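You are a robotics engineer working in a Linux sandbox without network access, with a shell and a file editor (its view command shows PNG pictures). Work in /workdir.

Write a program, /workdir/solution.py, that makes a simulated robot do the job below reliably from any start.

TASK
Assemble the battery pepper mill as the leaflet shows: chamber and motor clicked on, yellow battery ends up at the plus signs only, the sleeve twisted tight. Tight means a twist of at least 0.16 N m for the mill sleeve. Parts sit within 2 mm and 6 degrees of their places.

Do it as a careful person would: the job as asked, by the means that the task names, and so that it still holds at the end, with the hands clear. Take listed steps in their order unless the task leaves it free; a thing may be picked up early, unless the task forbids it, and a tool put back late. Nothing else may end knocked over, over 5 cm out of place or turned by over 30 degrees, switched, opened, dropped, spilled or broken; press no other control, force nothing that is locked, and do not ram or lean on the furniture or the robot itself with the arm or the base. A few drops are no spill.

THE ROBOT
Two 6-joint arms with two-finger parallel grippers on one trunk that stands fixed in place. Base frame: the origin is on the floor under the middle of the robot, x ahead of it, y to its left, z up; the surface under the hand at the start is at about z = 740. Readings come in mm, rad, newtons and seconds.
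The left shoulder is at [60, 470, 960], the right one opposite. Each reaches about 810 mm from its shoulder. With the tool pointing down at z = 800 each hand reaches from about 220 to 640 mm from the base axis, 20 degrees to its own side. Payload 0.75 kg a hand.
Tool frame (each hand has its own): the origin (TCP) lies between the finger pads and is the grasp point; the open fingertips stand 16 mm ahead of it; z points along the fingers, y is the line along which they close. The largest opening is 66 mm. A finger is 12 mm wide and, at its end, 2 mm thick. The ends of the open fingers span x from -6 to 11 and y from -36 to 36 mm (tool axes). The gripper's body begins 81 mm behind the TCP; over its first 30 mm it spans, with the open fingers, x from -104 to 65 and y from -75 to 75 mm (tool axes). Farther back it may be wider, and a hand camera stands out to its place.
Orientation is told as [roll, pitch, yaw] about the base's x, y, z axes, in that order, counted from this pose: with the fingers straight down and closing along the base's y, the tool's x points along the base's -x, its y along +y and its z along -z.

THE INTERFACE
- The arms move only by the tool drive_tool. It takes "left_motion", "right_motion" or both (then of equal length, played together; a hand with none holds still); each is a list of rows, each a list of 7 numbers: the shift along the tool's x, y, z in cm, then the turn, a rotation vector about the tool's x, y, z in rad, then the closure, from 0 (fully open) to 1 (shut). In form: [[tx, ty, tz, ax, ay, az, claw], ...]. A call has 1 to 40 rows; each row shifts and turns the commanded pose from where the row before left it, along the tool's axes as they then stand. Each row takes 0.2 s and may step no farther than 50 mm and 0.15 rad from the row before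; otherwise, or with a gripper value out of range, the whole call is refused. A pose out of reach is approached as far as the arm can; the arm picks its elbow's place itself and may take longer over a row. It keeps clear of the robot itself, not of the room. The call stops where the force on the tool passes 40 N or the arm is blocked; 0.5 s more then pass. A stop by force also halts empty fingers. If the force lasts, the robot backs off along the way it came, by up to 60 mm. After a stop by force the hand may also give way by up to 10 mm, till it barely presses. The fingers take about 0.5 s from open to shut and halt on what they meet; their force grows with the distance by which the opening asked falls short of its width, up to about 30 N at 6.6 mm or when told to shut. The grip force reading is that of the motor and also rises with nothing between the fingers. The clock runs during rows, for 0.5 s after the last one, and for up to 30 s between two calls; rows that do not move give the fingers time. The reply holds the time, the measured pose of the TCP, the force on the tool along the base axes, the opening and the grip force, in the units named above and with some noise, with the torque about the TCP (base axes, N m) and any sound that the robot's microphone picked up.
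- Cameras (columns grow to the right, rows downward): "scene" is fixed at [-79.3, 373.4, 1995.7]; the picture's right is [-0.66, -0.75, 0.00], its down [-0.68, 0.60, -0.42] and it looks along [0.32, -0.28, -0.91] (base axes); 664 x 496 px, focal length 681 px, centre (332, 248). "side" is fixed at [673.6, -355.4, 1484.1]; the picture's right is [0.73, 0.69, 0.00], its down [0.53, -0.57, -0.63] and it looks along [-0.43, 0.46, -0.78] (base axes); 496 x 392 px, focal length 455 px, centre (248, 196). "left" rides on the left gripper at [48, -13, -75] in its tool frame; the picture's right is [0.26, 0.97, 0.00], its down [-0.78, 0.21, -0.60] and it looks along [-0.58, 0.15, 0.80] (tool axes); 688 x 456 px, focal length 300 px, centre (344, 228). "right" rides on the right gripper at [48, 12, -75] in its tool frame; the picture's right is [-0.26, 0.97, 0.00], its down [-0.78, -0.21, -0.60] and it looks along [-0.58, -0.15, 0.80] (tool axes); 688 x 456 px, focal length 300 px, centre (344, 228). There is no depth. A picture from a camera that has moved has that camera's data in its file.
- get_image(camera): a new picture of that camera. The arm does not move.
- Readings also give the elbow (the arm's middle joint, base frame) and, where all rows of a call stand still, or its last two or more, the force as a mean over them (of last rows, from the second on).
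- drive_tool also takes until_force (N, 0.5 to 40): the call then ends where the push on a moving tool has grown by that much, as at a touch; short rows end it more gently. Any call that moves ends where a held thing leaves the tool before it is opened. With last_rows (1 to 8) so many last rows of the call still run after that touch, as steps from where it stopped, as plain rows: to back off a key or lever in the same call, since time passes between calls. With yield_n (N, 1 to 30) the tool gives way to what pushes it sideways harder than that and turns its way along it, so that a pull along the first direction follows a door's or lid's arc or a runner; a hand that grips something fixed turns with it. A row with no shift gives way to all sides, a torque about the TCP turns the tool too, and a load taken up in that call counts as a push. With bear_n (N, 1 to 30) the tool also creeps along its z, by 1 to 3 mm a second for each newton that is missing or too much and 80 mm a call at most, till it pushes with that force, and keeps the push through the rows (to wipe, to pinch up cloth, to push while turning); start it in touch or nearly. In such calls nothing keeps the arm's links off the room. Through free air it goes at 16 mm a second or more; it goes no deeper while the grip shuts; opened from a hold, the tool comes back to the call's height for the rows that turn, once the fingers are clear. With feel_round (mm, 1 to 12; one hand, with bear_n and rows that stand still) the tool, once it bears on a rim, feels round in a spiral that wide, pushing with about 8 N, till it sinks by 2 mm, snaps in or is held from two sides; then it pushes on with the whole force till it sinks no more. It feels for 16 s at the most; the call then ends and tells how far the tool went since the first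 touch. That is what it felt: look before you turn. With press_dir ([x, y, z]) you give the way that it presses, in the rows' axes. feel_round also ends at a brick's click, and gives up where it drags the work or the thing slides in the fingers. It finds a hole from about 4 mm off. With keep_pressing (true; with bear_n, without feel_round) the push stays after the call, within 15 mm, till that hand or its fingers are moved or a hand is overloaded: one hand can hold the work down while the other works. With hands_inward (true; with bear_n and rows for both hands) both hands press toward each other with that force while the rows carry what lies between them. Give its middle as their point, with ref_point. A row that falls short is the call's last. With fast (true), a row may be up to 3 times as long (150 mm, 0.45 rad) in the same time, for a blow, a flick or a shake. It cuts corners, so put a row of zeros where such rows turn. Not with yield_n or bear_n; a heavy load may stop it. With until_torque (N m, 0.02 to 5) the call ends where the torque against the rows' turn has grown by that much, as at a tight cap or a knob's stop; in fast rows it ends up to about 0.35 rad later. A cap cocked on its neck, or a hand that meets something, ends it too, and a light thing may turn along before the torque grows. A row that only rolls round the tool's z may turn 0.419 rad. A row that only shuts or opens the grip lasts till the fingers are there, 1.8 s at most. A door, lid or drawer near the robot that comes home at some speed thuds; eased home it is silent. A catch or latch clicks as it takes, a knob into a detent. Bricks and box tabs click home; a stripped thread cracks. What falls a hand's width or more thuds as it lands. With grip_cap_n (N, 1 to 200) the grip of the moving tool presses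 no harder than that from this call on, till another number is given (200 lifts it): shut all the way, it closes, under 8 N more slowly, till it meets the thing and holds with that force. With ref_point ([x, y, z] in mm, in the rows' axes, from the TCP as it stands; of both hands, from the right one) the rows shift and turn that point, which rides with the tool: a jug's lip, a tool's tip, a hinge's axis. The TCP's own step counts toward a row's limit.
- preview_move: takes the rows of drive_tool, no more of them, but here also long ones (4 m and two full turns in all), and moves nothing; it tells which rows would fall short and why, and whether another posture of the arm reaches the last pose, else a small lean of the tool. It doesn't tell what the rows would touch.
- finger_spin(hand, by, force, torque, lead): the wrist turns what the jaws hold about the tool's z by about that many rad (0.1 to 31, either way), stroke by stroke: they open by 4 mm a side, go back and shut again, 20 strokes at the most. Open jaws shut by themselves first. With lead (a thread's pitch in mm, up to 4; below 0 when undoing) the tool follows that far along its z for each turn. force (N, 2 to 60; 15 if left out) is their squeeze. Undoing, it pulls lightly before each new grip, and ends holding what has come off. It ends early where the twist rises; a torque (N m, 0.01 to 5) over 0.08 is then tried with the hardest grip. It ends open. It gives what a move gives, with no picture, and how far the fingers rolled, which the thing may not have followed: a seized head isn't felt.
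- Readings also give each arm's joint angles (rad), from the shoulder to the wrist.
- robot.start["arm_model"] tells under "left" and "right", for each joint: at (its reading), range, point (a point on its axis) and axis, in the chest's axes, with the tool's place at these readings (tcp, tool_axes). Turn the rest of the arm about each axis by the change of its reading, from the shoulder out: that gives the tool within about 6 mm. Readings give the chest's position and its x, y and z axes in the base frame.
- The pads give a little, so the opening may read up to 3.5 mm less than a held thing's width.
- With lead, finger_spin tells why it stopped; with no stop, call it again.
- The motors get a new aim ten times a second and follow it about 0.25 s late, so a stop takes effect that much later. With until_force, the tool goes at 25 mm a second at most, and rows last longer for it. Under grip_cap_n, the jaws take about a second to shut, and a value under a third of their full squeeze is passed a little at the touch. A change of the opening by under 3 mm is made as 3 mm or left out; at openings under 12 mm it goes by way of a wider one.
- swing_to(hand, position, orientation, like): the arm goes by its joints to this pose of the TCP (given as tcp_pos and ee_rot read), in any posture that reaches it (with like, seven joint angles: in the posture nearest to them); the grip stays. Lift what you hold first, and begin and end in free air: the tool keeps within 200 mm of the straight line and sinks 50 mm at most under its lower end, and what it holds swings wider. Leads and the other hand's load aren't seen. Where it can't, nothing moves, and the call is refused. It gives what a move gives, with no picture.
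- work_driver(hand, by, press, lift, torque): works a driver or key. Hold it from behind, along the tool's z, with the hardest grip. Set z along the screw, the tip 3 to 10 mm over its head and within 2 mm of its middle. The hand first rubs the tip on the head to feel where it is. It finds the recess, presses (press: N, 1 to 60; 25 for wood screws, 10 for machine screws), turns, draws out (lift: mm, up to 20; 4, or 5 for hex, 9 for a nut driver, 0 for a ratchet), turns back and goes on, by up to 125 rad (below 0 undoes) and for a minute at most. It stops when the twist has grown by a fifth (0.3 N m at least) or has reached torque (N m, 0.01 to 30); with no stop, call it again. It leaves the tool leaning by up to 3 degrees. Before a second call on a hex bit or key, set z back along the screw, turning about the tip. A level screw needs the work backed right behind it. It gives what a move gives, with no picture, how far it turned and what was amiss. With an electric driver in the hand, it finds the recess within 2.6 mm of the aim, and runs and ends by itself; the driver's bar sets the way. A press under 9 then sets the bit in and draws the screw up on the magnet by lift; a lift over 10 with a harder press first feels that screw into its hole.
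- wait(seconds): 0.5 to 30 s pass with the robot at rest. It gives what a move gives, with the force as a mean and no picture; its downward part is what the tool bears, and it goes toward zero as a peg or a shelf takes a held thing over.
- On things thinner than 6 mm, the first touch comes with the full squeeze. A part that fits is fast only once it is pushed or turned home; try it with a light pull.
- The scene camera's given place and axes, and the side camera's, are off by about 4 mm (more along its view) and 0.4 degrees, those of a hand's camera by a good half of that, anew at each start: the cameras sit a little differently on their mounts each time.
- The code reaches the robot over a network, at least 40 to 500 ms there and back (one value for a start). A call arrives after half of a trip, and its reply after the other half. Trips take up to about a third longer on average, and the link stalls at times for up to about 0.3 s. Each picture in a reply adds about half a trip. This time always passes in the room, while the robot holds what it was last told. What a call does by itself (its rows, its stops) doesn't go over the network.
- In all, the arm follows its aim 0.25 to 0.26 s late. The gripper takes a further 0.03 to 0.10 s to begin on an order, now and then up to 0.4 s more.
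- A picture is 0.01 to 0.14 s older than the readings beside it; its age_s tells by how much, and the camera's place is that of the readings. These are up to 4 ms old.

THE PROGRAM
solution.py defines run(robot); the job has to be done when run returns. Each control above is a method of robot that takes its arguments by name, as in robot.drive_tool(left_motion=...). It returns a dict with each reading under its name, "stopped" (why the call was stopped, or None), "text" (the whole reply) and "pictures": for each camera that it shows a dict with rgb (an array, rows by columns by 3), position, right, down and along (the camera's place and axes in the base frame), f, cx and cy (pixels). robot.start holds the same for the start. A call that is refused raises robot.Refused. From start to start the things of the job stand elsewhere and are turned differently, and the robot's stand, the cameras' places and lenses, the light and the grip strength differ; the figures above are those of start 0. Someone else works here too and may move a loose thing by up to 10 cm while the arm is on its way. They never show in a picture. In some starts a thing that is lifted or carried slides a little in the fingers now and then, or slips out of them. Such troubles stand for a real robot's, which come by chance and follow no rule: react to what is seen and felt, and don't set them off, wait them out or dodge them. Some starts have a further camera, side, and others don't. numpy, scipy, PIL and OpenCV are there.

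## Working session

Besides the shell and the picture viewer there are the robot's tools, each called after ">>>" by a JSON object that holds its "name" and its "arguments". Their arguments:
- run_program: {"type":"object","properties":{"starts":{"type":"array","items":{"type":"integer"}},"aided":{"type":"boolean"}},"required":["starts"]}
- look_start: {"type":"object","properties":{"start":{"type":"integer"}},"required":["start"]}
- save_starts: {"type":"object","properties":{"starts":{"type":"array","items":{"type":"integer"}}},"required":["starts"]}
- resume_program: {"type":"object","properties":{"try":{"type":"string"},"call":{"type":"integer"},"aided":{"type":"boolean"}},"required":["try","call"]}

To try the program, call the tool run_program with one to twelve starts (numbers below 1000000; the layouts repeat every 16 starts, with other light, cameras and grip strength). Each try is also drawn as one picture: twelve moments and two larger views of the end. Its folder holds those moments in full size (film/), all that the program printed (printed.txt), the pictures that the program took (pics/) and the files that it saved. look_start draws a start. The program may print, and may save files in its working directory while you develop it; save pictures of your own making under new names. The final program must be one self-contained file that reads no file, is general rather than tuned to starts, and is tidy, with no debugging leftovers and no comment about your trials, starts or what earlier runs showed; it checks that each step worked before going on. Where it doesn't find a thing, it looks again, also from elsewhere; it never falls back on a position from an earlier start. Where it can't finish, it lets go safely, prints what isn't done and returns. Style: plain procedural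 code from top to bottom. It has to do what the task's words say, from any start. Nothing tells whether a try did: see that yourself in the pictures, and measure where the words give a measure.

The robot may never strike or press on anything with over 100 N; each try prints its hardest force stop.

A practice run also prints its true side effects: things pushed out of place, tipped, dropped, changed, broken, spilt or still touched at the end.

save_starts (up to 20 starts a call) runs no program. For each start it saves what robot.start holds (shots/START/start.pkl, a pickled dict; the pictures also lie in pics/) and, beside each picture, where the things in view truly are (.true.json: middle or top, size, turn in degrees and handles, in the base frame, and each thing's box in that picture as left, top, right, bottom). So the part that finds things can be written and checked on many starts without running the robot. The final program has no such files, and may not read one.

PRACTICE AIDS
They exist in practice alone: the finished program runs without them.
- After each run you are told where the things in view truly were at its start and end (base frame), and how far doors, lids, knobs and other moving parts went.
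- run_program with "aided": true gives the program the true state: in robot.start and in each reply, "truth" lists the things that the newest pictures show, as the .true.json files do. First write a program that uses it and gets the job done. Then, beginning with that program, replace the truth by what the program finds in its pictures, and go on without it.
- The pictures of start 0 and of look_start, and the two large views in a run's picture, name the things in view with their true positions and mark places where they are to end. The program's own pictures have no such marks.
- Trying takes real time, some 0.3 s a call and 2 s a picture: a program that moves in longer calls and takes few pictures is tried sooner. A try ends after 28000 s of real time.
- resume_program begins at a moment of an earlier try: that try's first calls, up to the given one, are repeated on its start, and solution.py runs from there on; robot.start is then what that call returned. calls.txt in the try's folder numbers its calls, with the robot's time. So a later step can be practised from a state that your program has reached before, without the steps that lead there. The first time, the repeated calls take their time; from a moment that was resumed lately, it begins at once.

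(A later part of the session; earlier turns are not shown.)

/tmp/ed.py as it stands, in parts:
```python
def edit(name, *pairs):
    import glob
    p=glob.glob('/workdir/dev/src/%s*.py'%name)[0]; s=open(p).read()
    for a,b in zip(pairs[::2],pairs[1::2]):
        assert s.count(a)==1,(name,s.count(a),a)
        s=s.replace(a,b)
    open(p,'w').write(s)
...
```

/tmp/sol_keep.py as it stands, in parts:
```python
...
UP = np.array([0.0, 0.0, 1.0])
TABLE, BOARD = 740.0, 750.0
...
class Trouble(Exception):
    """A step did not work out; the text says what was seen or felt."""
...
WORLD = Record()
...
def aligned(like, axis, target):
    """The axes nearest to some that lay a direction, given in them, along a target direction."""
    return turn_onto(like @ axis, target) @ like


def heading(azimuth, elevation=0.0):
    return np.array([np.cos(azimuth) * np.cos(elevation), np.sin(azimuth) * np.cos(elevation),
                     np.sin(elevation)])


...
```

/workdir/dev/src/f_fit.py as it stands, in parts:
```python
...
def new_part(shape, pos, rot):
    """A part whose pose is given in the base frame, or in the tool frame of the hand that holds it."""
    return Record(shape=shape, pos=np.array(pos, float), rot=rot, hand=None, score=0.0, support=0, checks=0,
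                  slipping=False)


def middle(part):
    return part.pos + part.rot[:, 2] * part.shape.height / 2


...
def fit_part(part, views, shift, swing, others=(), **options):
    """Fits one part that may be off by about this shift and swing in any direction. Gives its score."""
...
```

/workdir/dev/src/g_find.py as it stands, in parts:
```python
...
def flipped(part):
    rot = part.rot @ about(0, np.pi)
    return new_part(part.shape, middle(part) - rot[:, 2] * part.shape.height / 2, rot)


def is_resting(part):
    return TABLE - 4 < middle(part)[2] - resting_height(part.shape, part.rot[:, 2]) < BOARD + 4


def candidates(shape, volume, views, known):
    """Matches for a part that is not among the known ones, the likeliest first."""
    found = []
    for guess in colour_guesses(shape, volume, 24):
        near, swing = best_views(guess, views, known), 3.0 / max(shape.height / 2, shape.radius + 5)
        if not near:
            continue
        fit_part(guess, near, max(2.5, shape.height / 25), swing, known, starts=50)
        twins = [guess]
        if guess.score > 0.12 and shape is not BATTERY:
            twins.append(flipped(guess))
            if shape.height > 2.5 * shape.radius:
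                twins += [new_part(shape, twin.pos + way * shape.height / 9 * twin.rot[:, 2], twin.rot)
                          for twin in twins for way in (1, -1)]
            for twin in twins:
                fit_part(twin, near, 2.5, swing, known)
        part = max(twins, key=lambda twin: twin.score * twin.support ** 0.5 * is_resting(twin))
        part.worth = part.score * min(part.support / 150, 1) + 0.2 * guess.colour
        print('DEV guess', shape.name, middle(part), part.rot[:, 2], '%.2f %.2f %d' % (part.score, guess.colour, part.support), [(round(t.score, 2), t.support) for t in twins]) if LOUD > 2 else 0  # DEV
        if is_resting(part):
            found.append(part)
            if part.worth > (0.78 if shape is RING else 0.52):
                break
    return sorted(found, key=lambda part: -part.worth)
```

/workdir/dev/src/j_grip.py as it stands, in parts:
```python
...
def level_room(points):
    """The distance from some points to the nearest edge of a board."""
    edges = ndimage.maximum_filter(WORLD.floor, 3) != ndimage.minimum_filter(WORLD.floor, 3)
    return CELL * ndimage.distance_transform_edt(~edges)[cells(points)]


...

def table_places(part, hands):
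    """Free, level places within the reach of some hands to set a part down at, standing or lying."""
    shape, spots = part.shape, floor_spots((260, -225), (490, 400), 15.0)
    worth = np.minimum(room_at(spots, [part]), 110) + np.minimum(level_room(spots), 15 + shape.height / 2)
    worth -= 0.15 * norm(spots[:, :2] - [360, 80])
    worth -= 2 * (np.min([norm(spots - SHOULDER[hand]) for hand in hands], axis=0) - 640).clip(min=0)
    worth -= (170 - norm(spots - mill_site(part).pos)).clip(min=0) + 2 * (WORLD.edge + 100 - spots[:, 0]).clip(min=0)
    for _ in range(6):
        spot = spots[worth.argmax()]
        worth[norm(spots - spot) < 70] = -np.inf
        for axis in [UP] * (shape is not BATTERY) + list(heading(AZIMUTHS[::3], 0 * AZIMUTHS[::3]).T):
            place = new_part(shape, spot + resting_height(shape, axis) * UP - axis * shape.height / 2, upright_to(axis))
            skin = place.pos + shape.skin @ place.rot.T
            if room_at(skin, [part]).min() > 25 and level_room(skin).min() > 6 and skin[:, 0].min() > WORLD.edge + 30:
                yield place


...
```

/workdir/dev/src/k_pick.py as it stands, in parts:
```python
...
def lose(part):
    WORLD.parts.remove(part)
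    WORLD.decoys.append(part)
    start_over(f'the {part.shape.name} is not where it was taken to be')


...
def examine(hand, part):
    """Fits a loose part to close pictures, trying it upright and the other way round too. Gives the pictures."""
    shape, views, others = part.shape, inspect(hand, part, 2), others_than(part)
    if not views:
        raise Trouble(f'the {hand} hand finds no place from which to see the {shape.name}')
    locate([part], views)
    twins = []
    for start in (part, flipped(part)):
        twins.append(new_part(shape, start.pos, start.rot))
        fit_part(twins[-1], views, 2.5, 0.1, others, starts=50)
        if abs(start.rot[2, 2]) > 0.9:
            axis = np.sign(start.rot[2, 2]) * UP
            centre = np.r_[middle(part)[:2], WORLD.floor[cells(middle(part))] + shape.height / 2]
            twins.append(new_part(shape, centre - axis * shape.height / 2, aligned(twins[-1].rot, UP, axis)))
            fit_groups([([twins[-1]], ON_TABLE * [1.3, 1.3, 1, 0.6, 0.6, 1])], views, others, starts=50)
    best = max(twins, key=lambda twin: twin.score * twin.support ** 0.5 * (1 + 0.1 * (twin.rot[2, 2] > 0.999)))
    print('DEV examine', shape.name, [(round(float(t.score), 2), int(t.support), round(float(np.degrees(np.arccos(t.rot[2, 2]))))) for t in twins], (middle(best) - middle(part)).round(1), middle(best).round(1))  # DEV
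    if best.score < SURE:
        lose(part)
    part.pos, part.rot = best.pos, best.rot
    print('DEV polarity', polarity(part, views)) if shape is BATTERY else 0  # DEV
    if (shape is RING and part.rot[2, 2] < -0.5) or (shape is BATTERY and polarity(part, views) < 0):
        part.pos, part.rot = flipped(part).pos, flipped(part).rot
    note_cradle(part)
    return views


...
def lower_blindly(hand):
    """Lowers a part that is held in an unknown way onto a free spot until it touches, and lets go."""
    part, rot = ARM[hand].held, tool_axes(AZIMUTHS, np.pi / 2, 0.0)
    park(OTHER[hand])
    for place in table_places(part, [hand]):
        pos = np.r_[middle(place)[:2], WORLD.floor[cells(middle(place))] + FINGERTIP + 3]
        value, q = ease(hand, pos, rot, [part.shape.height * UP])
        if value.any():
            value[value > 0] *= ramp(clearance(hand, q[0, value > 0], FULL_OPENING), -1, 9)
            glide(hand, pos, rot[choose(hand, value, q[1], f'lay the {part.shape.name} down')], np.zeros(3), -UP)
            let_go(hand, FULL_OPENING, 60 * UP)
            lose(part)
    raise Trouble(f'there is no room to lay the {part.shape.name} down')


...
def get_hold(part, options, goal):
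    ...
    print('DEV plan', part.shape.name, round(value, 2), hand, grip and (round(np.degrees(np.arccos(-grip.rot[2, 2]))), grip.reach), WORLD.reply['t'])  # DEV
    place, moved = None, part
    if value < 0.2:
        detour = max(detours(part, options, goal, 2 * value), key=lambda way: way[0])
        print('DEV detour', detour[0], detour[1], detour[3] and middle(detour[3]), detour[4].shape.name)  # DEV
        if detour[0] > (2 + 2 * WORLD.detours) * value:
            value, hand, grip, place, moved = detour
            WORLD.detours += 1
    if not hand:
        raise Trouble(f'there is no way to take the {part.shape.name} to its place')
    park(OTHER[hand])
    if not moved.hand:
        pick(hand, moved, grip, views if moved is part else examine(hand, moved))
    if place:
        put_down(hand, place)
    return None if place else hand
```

View /workdir/dev/m1.png

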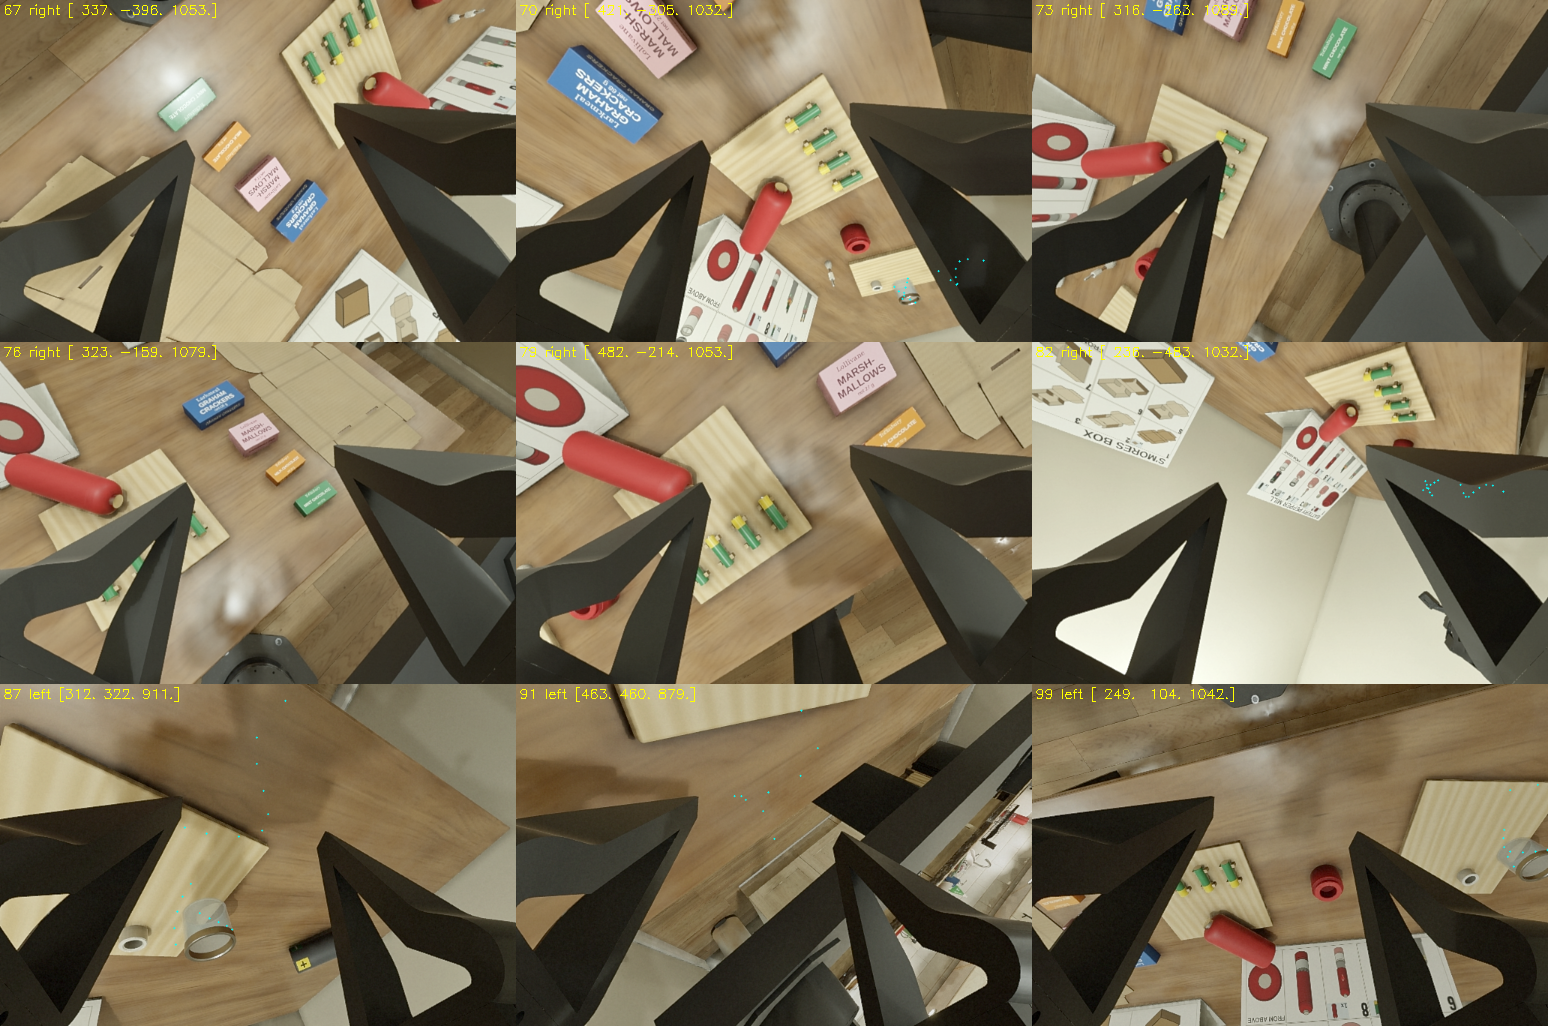

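```bash
cd /workdir; cat dev/ed.py; cat dev/src/a_*; cat dev/src/l_*
```

```text
def edit(name, *pairs):
    import glob
    p=glob.glob('/workdir/dev/src/%s*.py'%name)[0]; s=open(p).read()
    for a,b in zip(pairs[::2],pairs[1::2]):
        assert s.count(a)==1,(name,s.count(a),a)
        s=s.replace(a,b)
    open(p,'w').write(s)
def replace_def(name, func, text):
    import glob,re
    p=glob.glob('/workdir/dev/src/%s*.py'%name)[0]; s=open(p).read()
    m=re.search(r'^def %s\(.*?(?=^\S|\Z)'%func, s[0:], re.S|re.M)
    a=m.start(); m2=re.search(r'\n\n\n', s[a:]); b=a+m2.start()+3 if m2 else len(s)
    s=s[:a]+(text.strip('\n')+'\n\n\n' if text.strip() else '')+s[b:]
    open(p,'w').write(s)
"""Assembles the battery pepper mill.

The program calibrates both arms from their own pictures, finds the parts, and then fits them
one by one in the order of the leaflet. Lengths are in mm and angles in rad, in the base frame.
"""
import itertools

import cv2
import numpy as np
from scipy import ndimage
from scipy.spatial import ConvexHull
from scipy.spatial.transform import Rotation

HANDS = ('left', 'right')
OTHER = {'left': 'right', 'right': 'left'}
UP = np.array([0.0, 0.0, 1.0])
TABLE, BOARD = 740.0, 750.0


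class Record:
    """A plain bundle of named values."""

    def __init__(self, **values):
        vars(self).update(values)


class Trouble(Exception):
    """A step did not work out; the text says what was seen or felt."""


ARM = {}
WORLD = Record()


# ---------------------------------------------------------------- geometry

def unit(v):
    return v / np.linalg.norm(v, axis=-1, keepdims=True)


def norm(v):
    return np.linalg.norm(v, axis=-1)


def turn(vector):
    return Rotation.from_rotvec(vector).as_matrix()


def turn_vector(matrix):
    return Rotation.from_matrix(matrix).as_rotvec()


def about(axis, angle):
    """Rotation matrices about the x, y or z axis (0, 1, 2), for one angle or an array of them."""
    c, s = np.cos(angle), np.sin(angle)
    i, j = (axis + 1) % 3, (axis + 2) % 3
    m = np.zeros(np.shape(angle) + (3, 3))
    m[..., axis, axis] = 1.0
    m[..., i, i], m[..., j, j], m[..., i, j], m[..., j, i] = c, c, -s, s
    return m


def angle_between(a, b):
    return float(np.arctan2(norm(np.cross(a, b)), np.dot(a, b)))


def turn_onto(a, b):
    """The smallest rotation that takes direction a to direction b."""
    axis = np.cross(a, b)
    if norm(axis) < 1e-9:
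        axis = np.cross(a, np.eye(3)[np.argmin(np.abs(a))])
    return turn(unit(axis) * angle_between(a, b))


def aligned(like, axis, target):
    """The axes nearest to some that lay a direction, given in them, along a target direction."""
    return turn_onto(like @ axis, target) @ like


def heading(azimuth, elevation=0.0):
    return np.array([np.cos(azimuth) * np.cos(elevation), np.sin(azimuth) * np.cos(elevation),
                     np.sin(elevation)])


def tool_axes(azimuth, dip, roll):
    """A tool that points to the azimuth, dipping below the level; at roll 0 its camera is below."""
    return about(2, azimuth) @ about(1, np.pi / 2 + dip) @ about(2, roll)


def steps(first, last, spacing):
    return np.linspace(first, last, int(np.ceil(abs(last - first) / spacing)) + 1)


def wrap(angle):
    return (angle + np.pi) % (2 * np.pi) - np.pi


# ---------------------------------------------------------------- putting a part on the mill

SNAPPING = (CHAMBER, MOTOR)
MOST_CHECKS = 3
# The openings at which both fingertips meet the top of a part.
TIP_OPENING = {RING: 19, SHAFT: 0, CHAMBER: 46, MOTOR: 0, BATTERY: 0}


def pose_over(part, seat, height, like):
    """The tool's pose that has the held part this high over its seat."""
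    rot = aligned(like, part.rot[:, 2], seat.rot[:, 2])
    return seat.pos + height * WORLD.mill[0].rot[:, 2] - rot @ part.pos, rot


def ends(seat):
    """The heights, in a part's own frame, of its lower and its upper end when it is on the mill."""
    return (0.0, seat.shape.height) if seat.rot[2, 2] > 0 else (seat.shape.height, 0.0)


def junction(seat, heights):
    """Points round a part's seat, at some heights over it."""
    base, radius = seat.pos + ends(seat)[0] * seat.rot[:, 2], max(seat.shape.radius, 13) + 1.5
    return np.concatenate([base + ring_points(radius, height, AZIMUTHS[::3]) for height in heights])


def settle(mill):
    """Stands the model of the mill upright on the table, as the fits would let it drift."""
    foot, top = mill[0], middle(mill[-1])
    rot = aligned(np.eye(3), foot.rot[:, 2], UP)
    shift = np.r_[(top - rot @ top)[:2], WORLD.floor[cells(foot.pos)] - rot[2] @ foot.pos]
    recall(states(mill), rot, shift)


def measure(views, scale, *groups):
    """Fits the mill, and further groups of parts, to the same pictures. From scale 1 on it may have been pushed."""
    views, spread = [view for view in views if view], np.r_[ON_TABLE[:5], 0.04 if on_mill(MOTOR) else 0.001]
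    settle(WORLD.mill)
    if scale >= 1 and not locate(WORLD.mill, views):
        start_over('the mill is not where it was taken to be')
    if not refit([*groups, (WORLD.mill, spread * max(scale, 0.8))], views):
        raise Trouble('the pictures do not show the mill and its next part as they should be')


def line_up(hand):
    """Brings the held part to just over its opening, measuring with both hands' cameras. Gives the tool's axes."""
    part, helper, seat = ARM[hand].held, OTHER[hand], next_seat()
    value, q = seat_options(hand, part, seat, [part])
    best = choose(hand, value, q[1], f'bring the {part.shape.name} to the mill')
    like = forward(hand, q[0, best])[1]

    def side_view(known):
        points = junction(next_seat(), [seat.clear + 1, seat.clear + 14])
        return look_at(helper, points, [known], [part], 120.0, q[:, best], steepest=0.7)

    measure([side_view(check_hold(hand)), steady_look(hand)], 1.5, ([part], IN_HAND * 1.5))
    if norm(next_seat().pos - seat.pos) > 12:
        raise Trouble('the mill has been moved')
    for height in (8, 6, 4):
        seat = next_seat()
        glide(hand, *pose_over(part, seat, seat.clear + height, like), part.pos + ends(seat)[0] * part.rot[:, 2], -UP)
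        first = steady_look(helper)
        views = [first, side_view(first), look(hand)]
        before = world_pose(part)[0] - seat.pos
        measure(views, 0.7, ([part], IN_HAND * 0.7))
        print('DEV lined', [bool(v) for v in views], (world_pose(part)[0] - next_seat().pos - before).round(1), round(part.score, 2), round(group_score(WORLD.mill), 2))  # DEV
        if norm(world_pose(part)[0] - next_seat().pos - before) < 1.8:
            break
    return like


def yielding(hand, point):
    """The change of an arm's command that presses a point of the tool straight down with 1 N more."""
    pos, rot = tool_pose(hand)
    return -jacobian(hand, posture(hand), pos + rot @ point)[2] / STIFFNESS


def clicked():
    return 'snap' in WORLD.sounds


def press(hand, point, most):
    """Presses straight down with a point of the tool, harder and harder until it snaps; then eases off."""
    arm, (pos, rot) = ARM[hand], tool_pose(hand)
    jac, way = jacobian(hand, posture(hand), pos + rot @ point), yielding(hand, point)
    lag, load = arm.command - arm.read, 0
    while load < most and not clicked():
        miss = pose_error(hand, pos, rot, point)[0]
        if miss[2] > 7 or arm.force[2] > 33:
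            break
        drive(hand, [arm.command + 4 * way + np.linalg.solve(jac, np.r_[miss[:2], np.zeros(4)])], rest=2)
        load += 4
        print('DEV press', load, (-pose_error(hand, pos, rot, point)[0]).round(1), np.degrees(turn_vector(tool_pose(hand)[1] @ rot.T)).round(1), arm.force) if LOUD > 1 else 0  # DEV
    drive(hand, [arm.read + lag + 2 * way], rest=2)
    print('DEV eased', load, (-pose_error(hand, pos, rot, point)[0]).round(1), arm.force)  # DEV


def release_height(hand, seat, like):
    """How far over its seat the held part is let go: if it can drop into place, where the fingers are still clear."""
    part = ARM[hand].held
    for height in steps(seat.release, seat.entry - 3, 1) if part.shape in DROPPING else [seat.release]:
        q = posture_near(hand, *pose_over(part, seat, height, like), posture(hand))
        if clearance(hand, q, WIDTH[part.shape] + 5)[0] > 2.5:
            break
    return height


def put_on(hand):
    """Lowers the held part into its place, clicks it on if it is of that kind, and lets go."""
    part, like = ARM[hand].held, line_up(hand)
    seat, snaps = next_seat(), part.shape in SNAPPING
    tip, goal = part.pos + ends(seat)[0] * part.rot[:, 2], release_height(hand, seat, like) - 2.0 * snaps
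    WORLD.sounds = ''
    if part.shape is SLEEVE:
        glide(hand, *pose_over(part, seat, seat.entry + 1, like), tip, -UP)
    height = goal + glide(hand, *pose_over(part, seat, goal, like), tip, -UP)
    print('DEV height', round(height, 1), 'entry', seat.entry, 'goal', goal, ARM[hand].force)  # DEV
    if height > min(seat.entry - 2, seat.release + 6):
        raise Trouble(f'the {part.shape.name} stops {height:.0f} mm over its place')
    if snaps:
        press(hand, tip, 36)
    width = WIDTH[part.shape] + 5 if part.shape in DROPPING else opening_for(part.shape)
    let_go(hand, width, way_out(part, tool_pose(hand)[1]))
    part.pos, part.rot, part.checks = seat.pos, aligned(part.rot, UP, seat.rot[:, 2]), MOST_CHECKS


def seen_on_mill(part, views):
    """Fits the next part to pictures, at or over its seat, and tells whether they show it there."""
    seat, spread = next_seat(), np.array([1, 1, 3, 0.02, 0.02, 0.02])
    twins = [new_part(part.shape, seat.pos + rise * UP, part.rot) for rise in steps(0, seat.entry, 9)]
    for twin in twins:
        fit_part(twin, views, spread[:3], spread[3:], others_than(part))
    best = max(twins, key=lambda twin: twin.score * twin.support ** 0.5)
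    part.pos, part.rot = best.pos, best.rot
    print('DEV seated?', [(round(float(t.score), 2), int(t.support)) for t in twins], colour_at(part, 10.6, [16.6], 'red', views) if part.shape is RING else polarity(part, views) if part.shape is BATTERY else '')  # DEV
    if part.shape is RING and colour_at(part, 10.6, [16.6], 'red', views) > 0.5:
        return False
    if part.shape is BATTERY and polarity(part, views) < 0.1:
        return False
    return refit([([part], spread), (WORLD.mill, ON_TABLE)], views) or refit([([part], spread)], views)


def push_home(part):
    """Presses a part that is in line down with the fingertips."""
    shape, upper = part.shape, ends(part)[1]
    grip = new_grip(shape, np.pi * (upper == 0), 0.0, upper, FINGERTIP)
    grip.pos[0] = 4 * (TIP_OPENING[shape] == 0)
    hand = max(HANDS, key=lambda hand: table_options(hand, grip, part, WORLD.parts)[0].max())
    value, q = table_options(hand, grip, part, [part] + WORLD.mill)
    park(OTHER[hand])
    set_opening(hand, TIP_OPENING[shape])
    best = choose(hand, value, q[1], f'press the {shape.name}')
    side = look_at(OTHER[hand], skin_points(part), [], [part], 150.0, q[:2, best], steepest=0.7)
    if not refit([([part] + WORLD.mill, ON_TABLE)], [view for view in (side, steady_look(hand)) if view]):
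        raise Trouble(f'the {shape.name} is not seen under the fingertips')
    rot = aligned(forward(hand, q[0, best])[1], UP, -UP)
    sunk = middle(part)[2] - middle(next_seat())[2] + 2
    if glide(hand, part.pos - rot @ grip.pos - sunk * UP, rot, FINGERTIP * UP, -UP) > 1:
        press(hand, FINGERTIP * UP, 40 if shape in SNAPPING else 8)
    shift_hand(hand, 40 * UP)


def add_part():
    """Puts the next part on the mill, or makes a move that prepares that."""
    seat = next_seat()
    loose = loose_parts(seat.shape)
    if len(loose) > 1:
        loose.sort(key=lambda part: (not part.hand, -best_way(takes(part, [part]), seat_options, seat, [part])[0]))
    hand = get_hold(loose[0], seat_options, seat)
    if hand:
        put_on(hand)


def check_seat(part):
    """Counts a part as fitted once it is seen in its place, and presses it if it is not home.

    When its checks are used up, it counts as loose again, and so is taken off and put on anew.
    """
    shape, views = part.shape, []
    part.checks -= 1
    points = junction(next_seat(), SEATS[shape][2] + np.array([1, 14]) if shape.radius < 20 else [-20, 25])
    for hand in HANDS:
        views += filter(None, [look_at(hand, points, views, [part], 110 + 0.4 * shape.height,
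                                       steepest=0.8 if shape is RING else 0.6)])
    settle(WORLD.mill + [part])
    if not locate(WORLD.mill + [part], views) or not seen_on_mill(part, views):
        lose(part)
    seat = next_seat()
    off, lean = middle(part) - middle(seat), angle_between(part.rot[:, 2], seat.rot[:, 2])
    print('DEV off seat', shape.name, off.round(1), np.degrees(lean).round(1), round(part.score, 2), part.support, WORLD.sounds)  # DEV
    if norm(off[:2]) > 2.5 or lean > 0.1 or off[2] > 1.6 or (shape in SNAPPING and part.checks and not clicked()):
        if part.checks and shape in TIP_OPENING:
            push_home(part)
        raise Trouble(f'the {shape.name} was not home: {norm(off):.1f} mm and {np.degrees(lean):.0f} degrees off')
    part.pos, part.rot, part.checks = seat.pos, aligned(part.rot, UP, seat.rot[:, 2]), 0
    WORLD.mill.append(part)


def read_labels():
    """Finds out which wells are at the plus labels. Of each kind, the one farther from the batteries is filled first."""
    motor, views = on_mill(MOTOR), []
    top = motor.pos + np.concatenate([ring_points(23.5, height, AZIMUTHS[::3]) for height in (LABEL_FROM, 106)])
    for hand in HANDS:
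        views += filter(None, [look_at(hand, top, views, [motor], 130.0, steepest=0.75)])
    if not turn_to_labels(motor, views, others_than(motor)):
        raise Trouble('the labels of the motor cannot be read')
    measure(views, 1.0)
    source = SHOULDER['left' if sum(part.pos[1] - motor.pos[1] for part in loose_parts(BATTERY)) > 0 else 'right']
    WORLD.wells = [well for kind in (PLUS_WELLS, MINUS_WELLS)
                   for well in sorted(kind, key=lambda well: (motor.rot @ WELLS[well]) @ (source - motor.pos))]


def set_up_foot():
    """Stands the foot where both hands can work on the mill, unless it stands at such a place."""
    foot, site = loose_parts(FOOT)[0], mill_site()
    print('DEV foot', foot.pos.round(), site.pos.round())  # DEV
    if site is not foot:
        hand = get_hold(foot, table_options, site)
        if hand:
            put_down(hand, site)
        return
    park('right')
    examine('left', foot)
    if foot.rot[2, 2] > 0.995:
        WORLD.mill = [foot]


def may_roll(part):
    """Whether a part lies aslant, with one end on a board, so that a touch of the board can set it rolling."""
    return part.shape in (MOTOR, SLEEVE) and not part.hand and 0.09 < abs(part.rot[2, 2]) < 0.5


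def secure(part):
    """Moves a part that may roll away to a level place, if it can be taken well."""
    value, hand, grip, place = stopover_toward(part, seat_options, seat_on(mill_site(part), part.shape))
    print('DEV secure', part.shape.name, value, hand, place and (middle(place), place.rot[:, 2]))  # DEV
    WORLD.securings += 1
    if value > 0.1:
        park(OTHER[hand])
        pick(hand, part, grip, examine(hand, part))
        put_down(hand, place)
```

```bash
cd /workdir; cat > /tmp/e.py <<'E'
exec(open('/workdir/dev/ed.py').read())
edit('g_', '''def is_resting(part):''', '''def slanted(part):
    """The ways in which a short part that stands at the edge of a board may lean on it."""
    shape, rise = part.shape, np.arccos(min((BOARD - TABLE) / (1.5 * part.shape.radius), 1))
    if shape.height > 2.5 * shape.radius or level_room(middle(part)) > shape.radius + 8:
        return []
    axes = [np.copysign(1, part.rot[2, 2]) * heading(azimuth, rise) for azimuth in np.arange(8) * np.pi / 4]
    return [new_part(shape, middle(part) - axis * shape.height / 2, aligned(part.rot, UP, axis)) for axis in axes]


def is_resting(part):''',
'''            twins.append(flipped(guess))
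''', '''            twins += [flipped(guess)] + slanted(guess)
''')
edit('k_', '''    for start in (part, flipped(part)):
        twins.append(new_part(shape, start.pos, start.rot))
        fit_part(twins[-1], views, 2.5, 0.1, others, starts=50)
''', '''    for start in (part, flipped(part)):
        for twin in slanted(start) + [new_part(shape, start.pos, start.rot)]:
            fit_part(twin, views, 2.5, 0.1, others, starts=50)
            twins.append(twin)
''',
'''trying it upright and the other way round too.''', '''also trying it upright, leaning and upside down.''',
'''    for place in table_places(part, [hand]):
        pos = np.r_[middle''', '''    for place in table_places(part, [hand], 150):
        pos = np.r_[middle''',
'''    if not hand:
        raise Trouble(f'there is no way to take''', '''    if not hand:
        if WORLD.troubles % 3 == 2 and not part.hand:
            lose(part)
        raise Trouble(f'there is no way to take''')
edit('j_', '''def table_places(part, hands):
    """Free, level places within the reach of some hands to set a part down at, standing or lying."""''',
'''def table_places(part, hands, inset=100):
    """Free, level places within some hands' reach, and in from the table's edge, to stand or lay a part at."""''',
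'''(WORLD.edge + 100 - spots[:, 0])''', '''(WORLD.edge + inset - spots[:, 0])''')
E
python3 /tmp/e.py; cat dev/full.py; cat dev/build.py; grep -n "CHECKPOINT" runs/043_start230/log.txt | head; cat dev/src/z_dev.py
```

```text
@guarded
def run(robot):
    global LOUD; LOUD=2
    if 'BLOB' in globals():
        restore(robot,BLOB); work()
    else: _run(Spy(robot))
    builtins.print(left_to_do())
import sys,glob,base64,zlib,os
# usage: build.py experiment.py [checkpoint.pkl]   |   build.py final
src=''.join(open(f).read() for f in sorted(glob.glob('dev/src/[a-y]_*.py')))
if sys.argv[1]=='final':
    src=''.join(l for l in src.splitlines(True) if not l.rstrip().endswith('# DEV'))
else:
    src+=open('dev/src/z_dev.py').read()
    if len(sys.argv)>2: src+='BLOB=%r\n'%base64.b64encode(zlib.compress(open(sys.argv[2],'rb').read())).decode()
    src+=open('dev/h.py').read()+open(sys.argv[1]).read()
compile(src,'solution.py','exec')
open('solution.py','w').write(src.rstrip()+'\n')
133:CHECKPOINT 1 call 84 t 143.0
380:CHECKPOINT 2 call 128 t 225.1
480:CHECKPOINT 3 call 155 t 268.9
584:CHECKPOINT 4 call 235 t 389.2
607:CHECKPOINT 5 call 243 t 404.6
630:CHECKPOINT 6 call 255 t 428.1
746:CHECKPOINT 7 call 339 t 558.7
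767:CHECKPOINT 8 call 349 t 575.0
885:CHECKPOINT 9 call 433 t 712.6
908:CHECKPOINT 10 call 444 t 732.5
# ---------------------------------------------------------------- dev helpers
import pickle, time, base64, zlib
np.set_printoptions(precision=2, suppress=True, linewidth=200)
import builtins, traceback
def print(*a, **k):
    with open('log.txt', 'a') as f: builtins.print(*a, file=f)
class Spy:
    def __init__(self, robot, n=0):
        self.robot = robot; self.start = robot.start; self.Refused = robot.Refused; self.n = n; self.truth = robot.start.get('truth')
    def __getattr__(self, name):
        def call(**kw):
            r = getattr(self.robot, name)(**kw); self.n += 1
            if name == 'get_image' and r.get('truth'): self.truth = r['truth']
            if name != 'get_image':
                std = ('stops so far', 't:', 'left_', 'right_', 'chest', 'left joints', 'right joints', 'truth')
                extra = [l for l in r['text'].split('\n') if not l.startswith(std)]
                if extra: print('   #%d %s %s: %s' % (self.n, name, {k: v for k, v in kw.items() if 'motion' not in k}, ' | '.join(extra)[:600]))
            return r
        return call
VIEWS = []
def slim(v):
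    return Record(**{k: x for k, x in vars(v).items() if k in ('camera','f','centre','pos','rot','given_pos','given_rot','reads','widths','hands','tag','n')}, layers={})
def checkpoint(name):
    w = {k: v for k, v in vars(WORLD).items() if k not in ('robot', 'reply', 'views')}
    dump('ck_' + name, (WORLD.robot.n, ARM, w)); print('CHECKPOINT', name, 'call', WORLD.robot.n, 't', WORLD.reply['t'])
def restore(robot, blob):
    n, arms, w = undump(zlib.decompress(base64.b64decode(blob)))
    ARM.update(arms); vars(WORLD).update(w); [vars(WORLD).setdefault(k,v) for k,v in (('detours',0),('securings',3),('edge',185.),('clutter',[]))]; [vars(p).setdefault('slipping',False) for p in WORLD.parts]; WORLD.robot = Spy(robot, n); WORLD.sounds = ''
    take_readings(robot.start if 't' in robot.start else WORLD.robot.wait(seconds=0.5))
_look = look
def look(camera):
    v = _look(camera); v.n = WORLD.robot.n; v.index = len(VIEWS); VIEWS.append(slim(v)); return v
def dump_views(name='views'):
    dump(name, (ARM, VIEWS))

class Pk(pickle.Pickler):
    def persistent_id(self,o):
        if o is Record: return 'Record'
        if isinstance(o,Record) and hasattr(o,'field'): return 'S'+o.name
class Unpk(pickle.Unpickler):
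    def persistent_load(self,k):
        return Record if k=='Record' else {s.name:s for s in (FOOT,RING,SHAFT,CHAMBER,MOTOR,BATTERY,SLEEVE)}[k[1:]]
    def find_class(self,m,n):
        return Record if n=='SimpleNamespace' else super().find_class(m,n)
def dump(name,obj):
    with open(name+'.pkl','wb') as f: Pk(f).dump(obj)
def undump(f):
    import io
    return Unpk(open(f,'rb') if isinstance(f,str) else io.BytesIO(f)).load()
LOUD=True
TRACE=[]
def rel(tag):
    if WORLD.robot.truth:
        T={t['name']:t for t in WORLD.robot.truth}
        if 'motor unit' not in T or 'mill sleeve' not in T: look(HOLDER); T={t['name']:t for t in WORLD.robot.truth}
        print('DEV rel',tag,[(k[-6:],T[k]['yaw'],T[k]['centre'][2]) for k in ('pepper chamber','motor unit','mill sleeve') if k in T], (T['motor unit']['yaw']-T['mill sleeve']['yaw'])%360 if 'motor unit' in T and 'mill sleeve' in T else None)

def rel_step():
    if not WORLD.robot.truth: return ''
    look(HOLDER); T={t['name']:t for t in WORLD.robot.truth}
    try: return '(%d,%d,%.0f)'%((T['motor unit']['yaw']-T['mill sleeve']['yaw'])%360,T['motor unit']['yaw'],ARM[TURNER].force[2])
    except KeyError: return '(?)'
```

```bash
cd /workdir; python3 dev/build.py dev/full.py
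```

```text
(no output)
```

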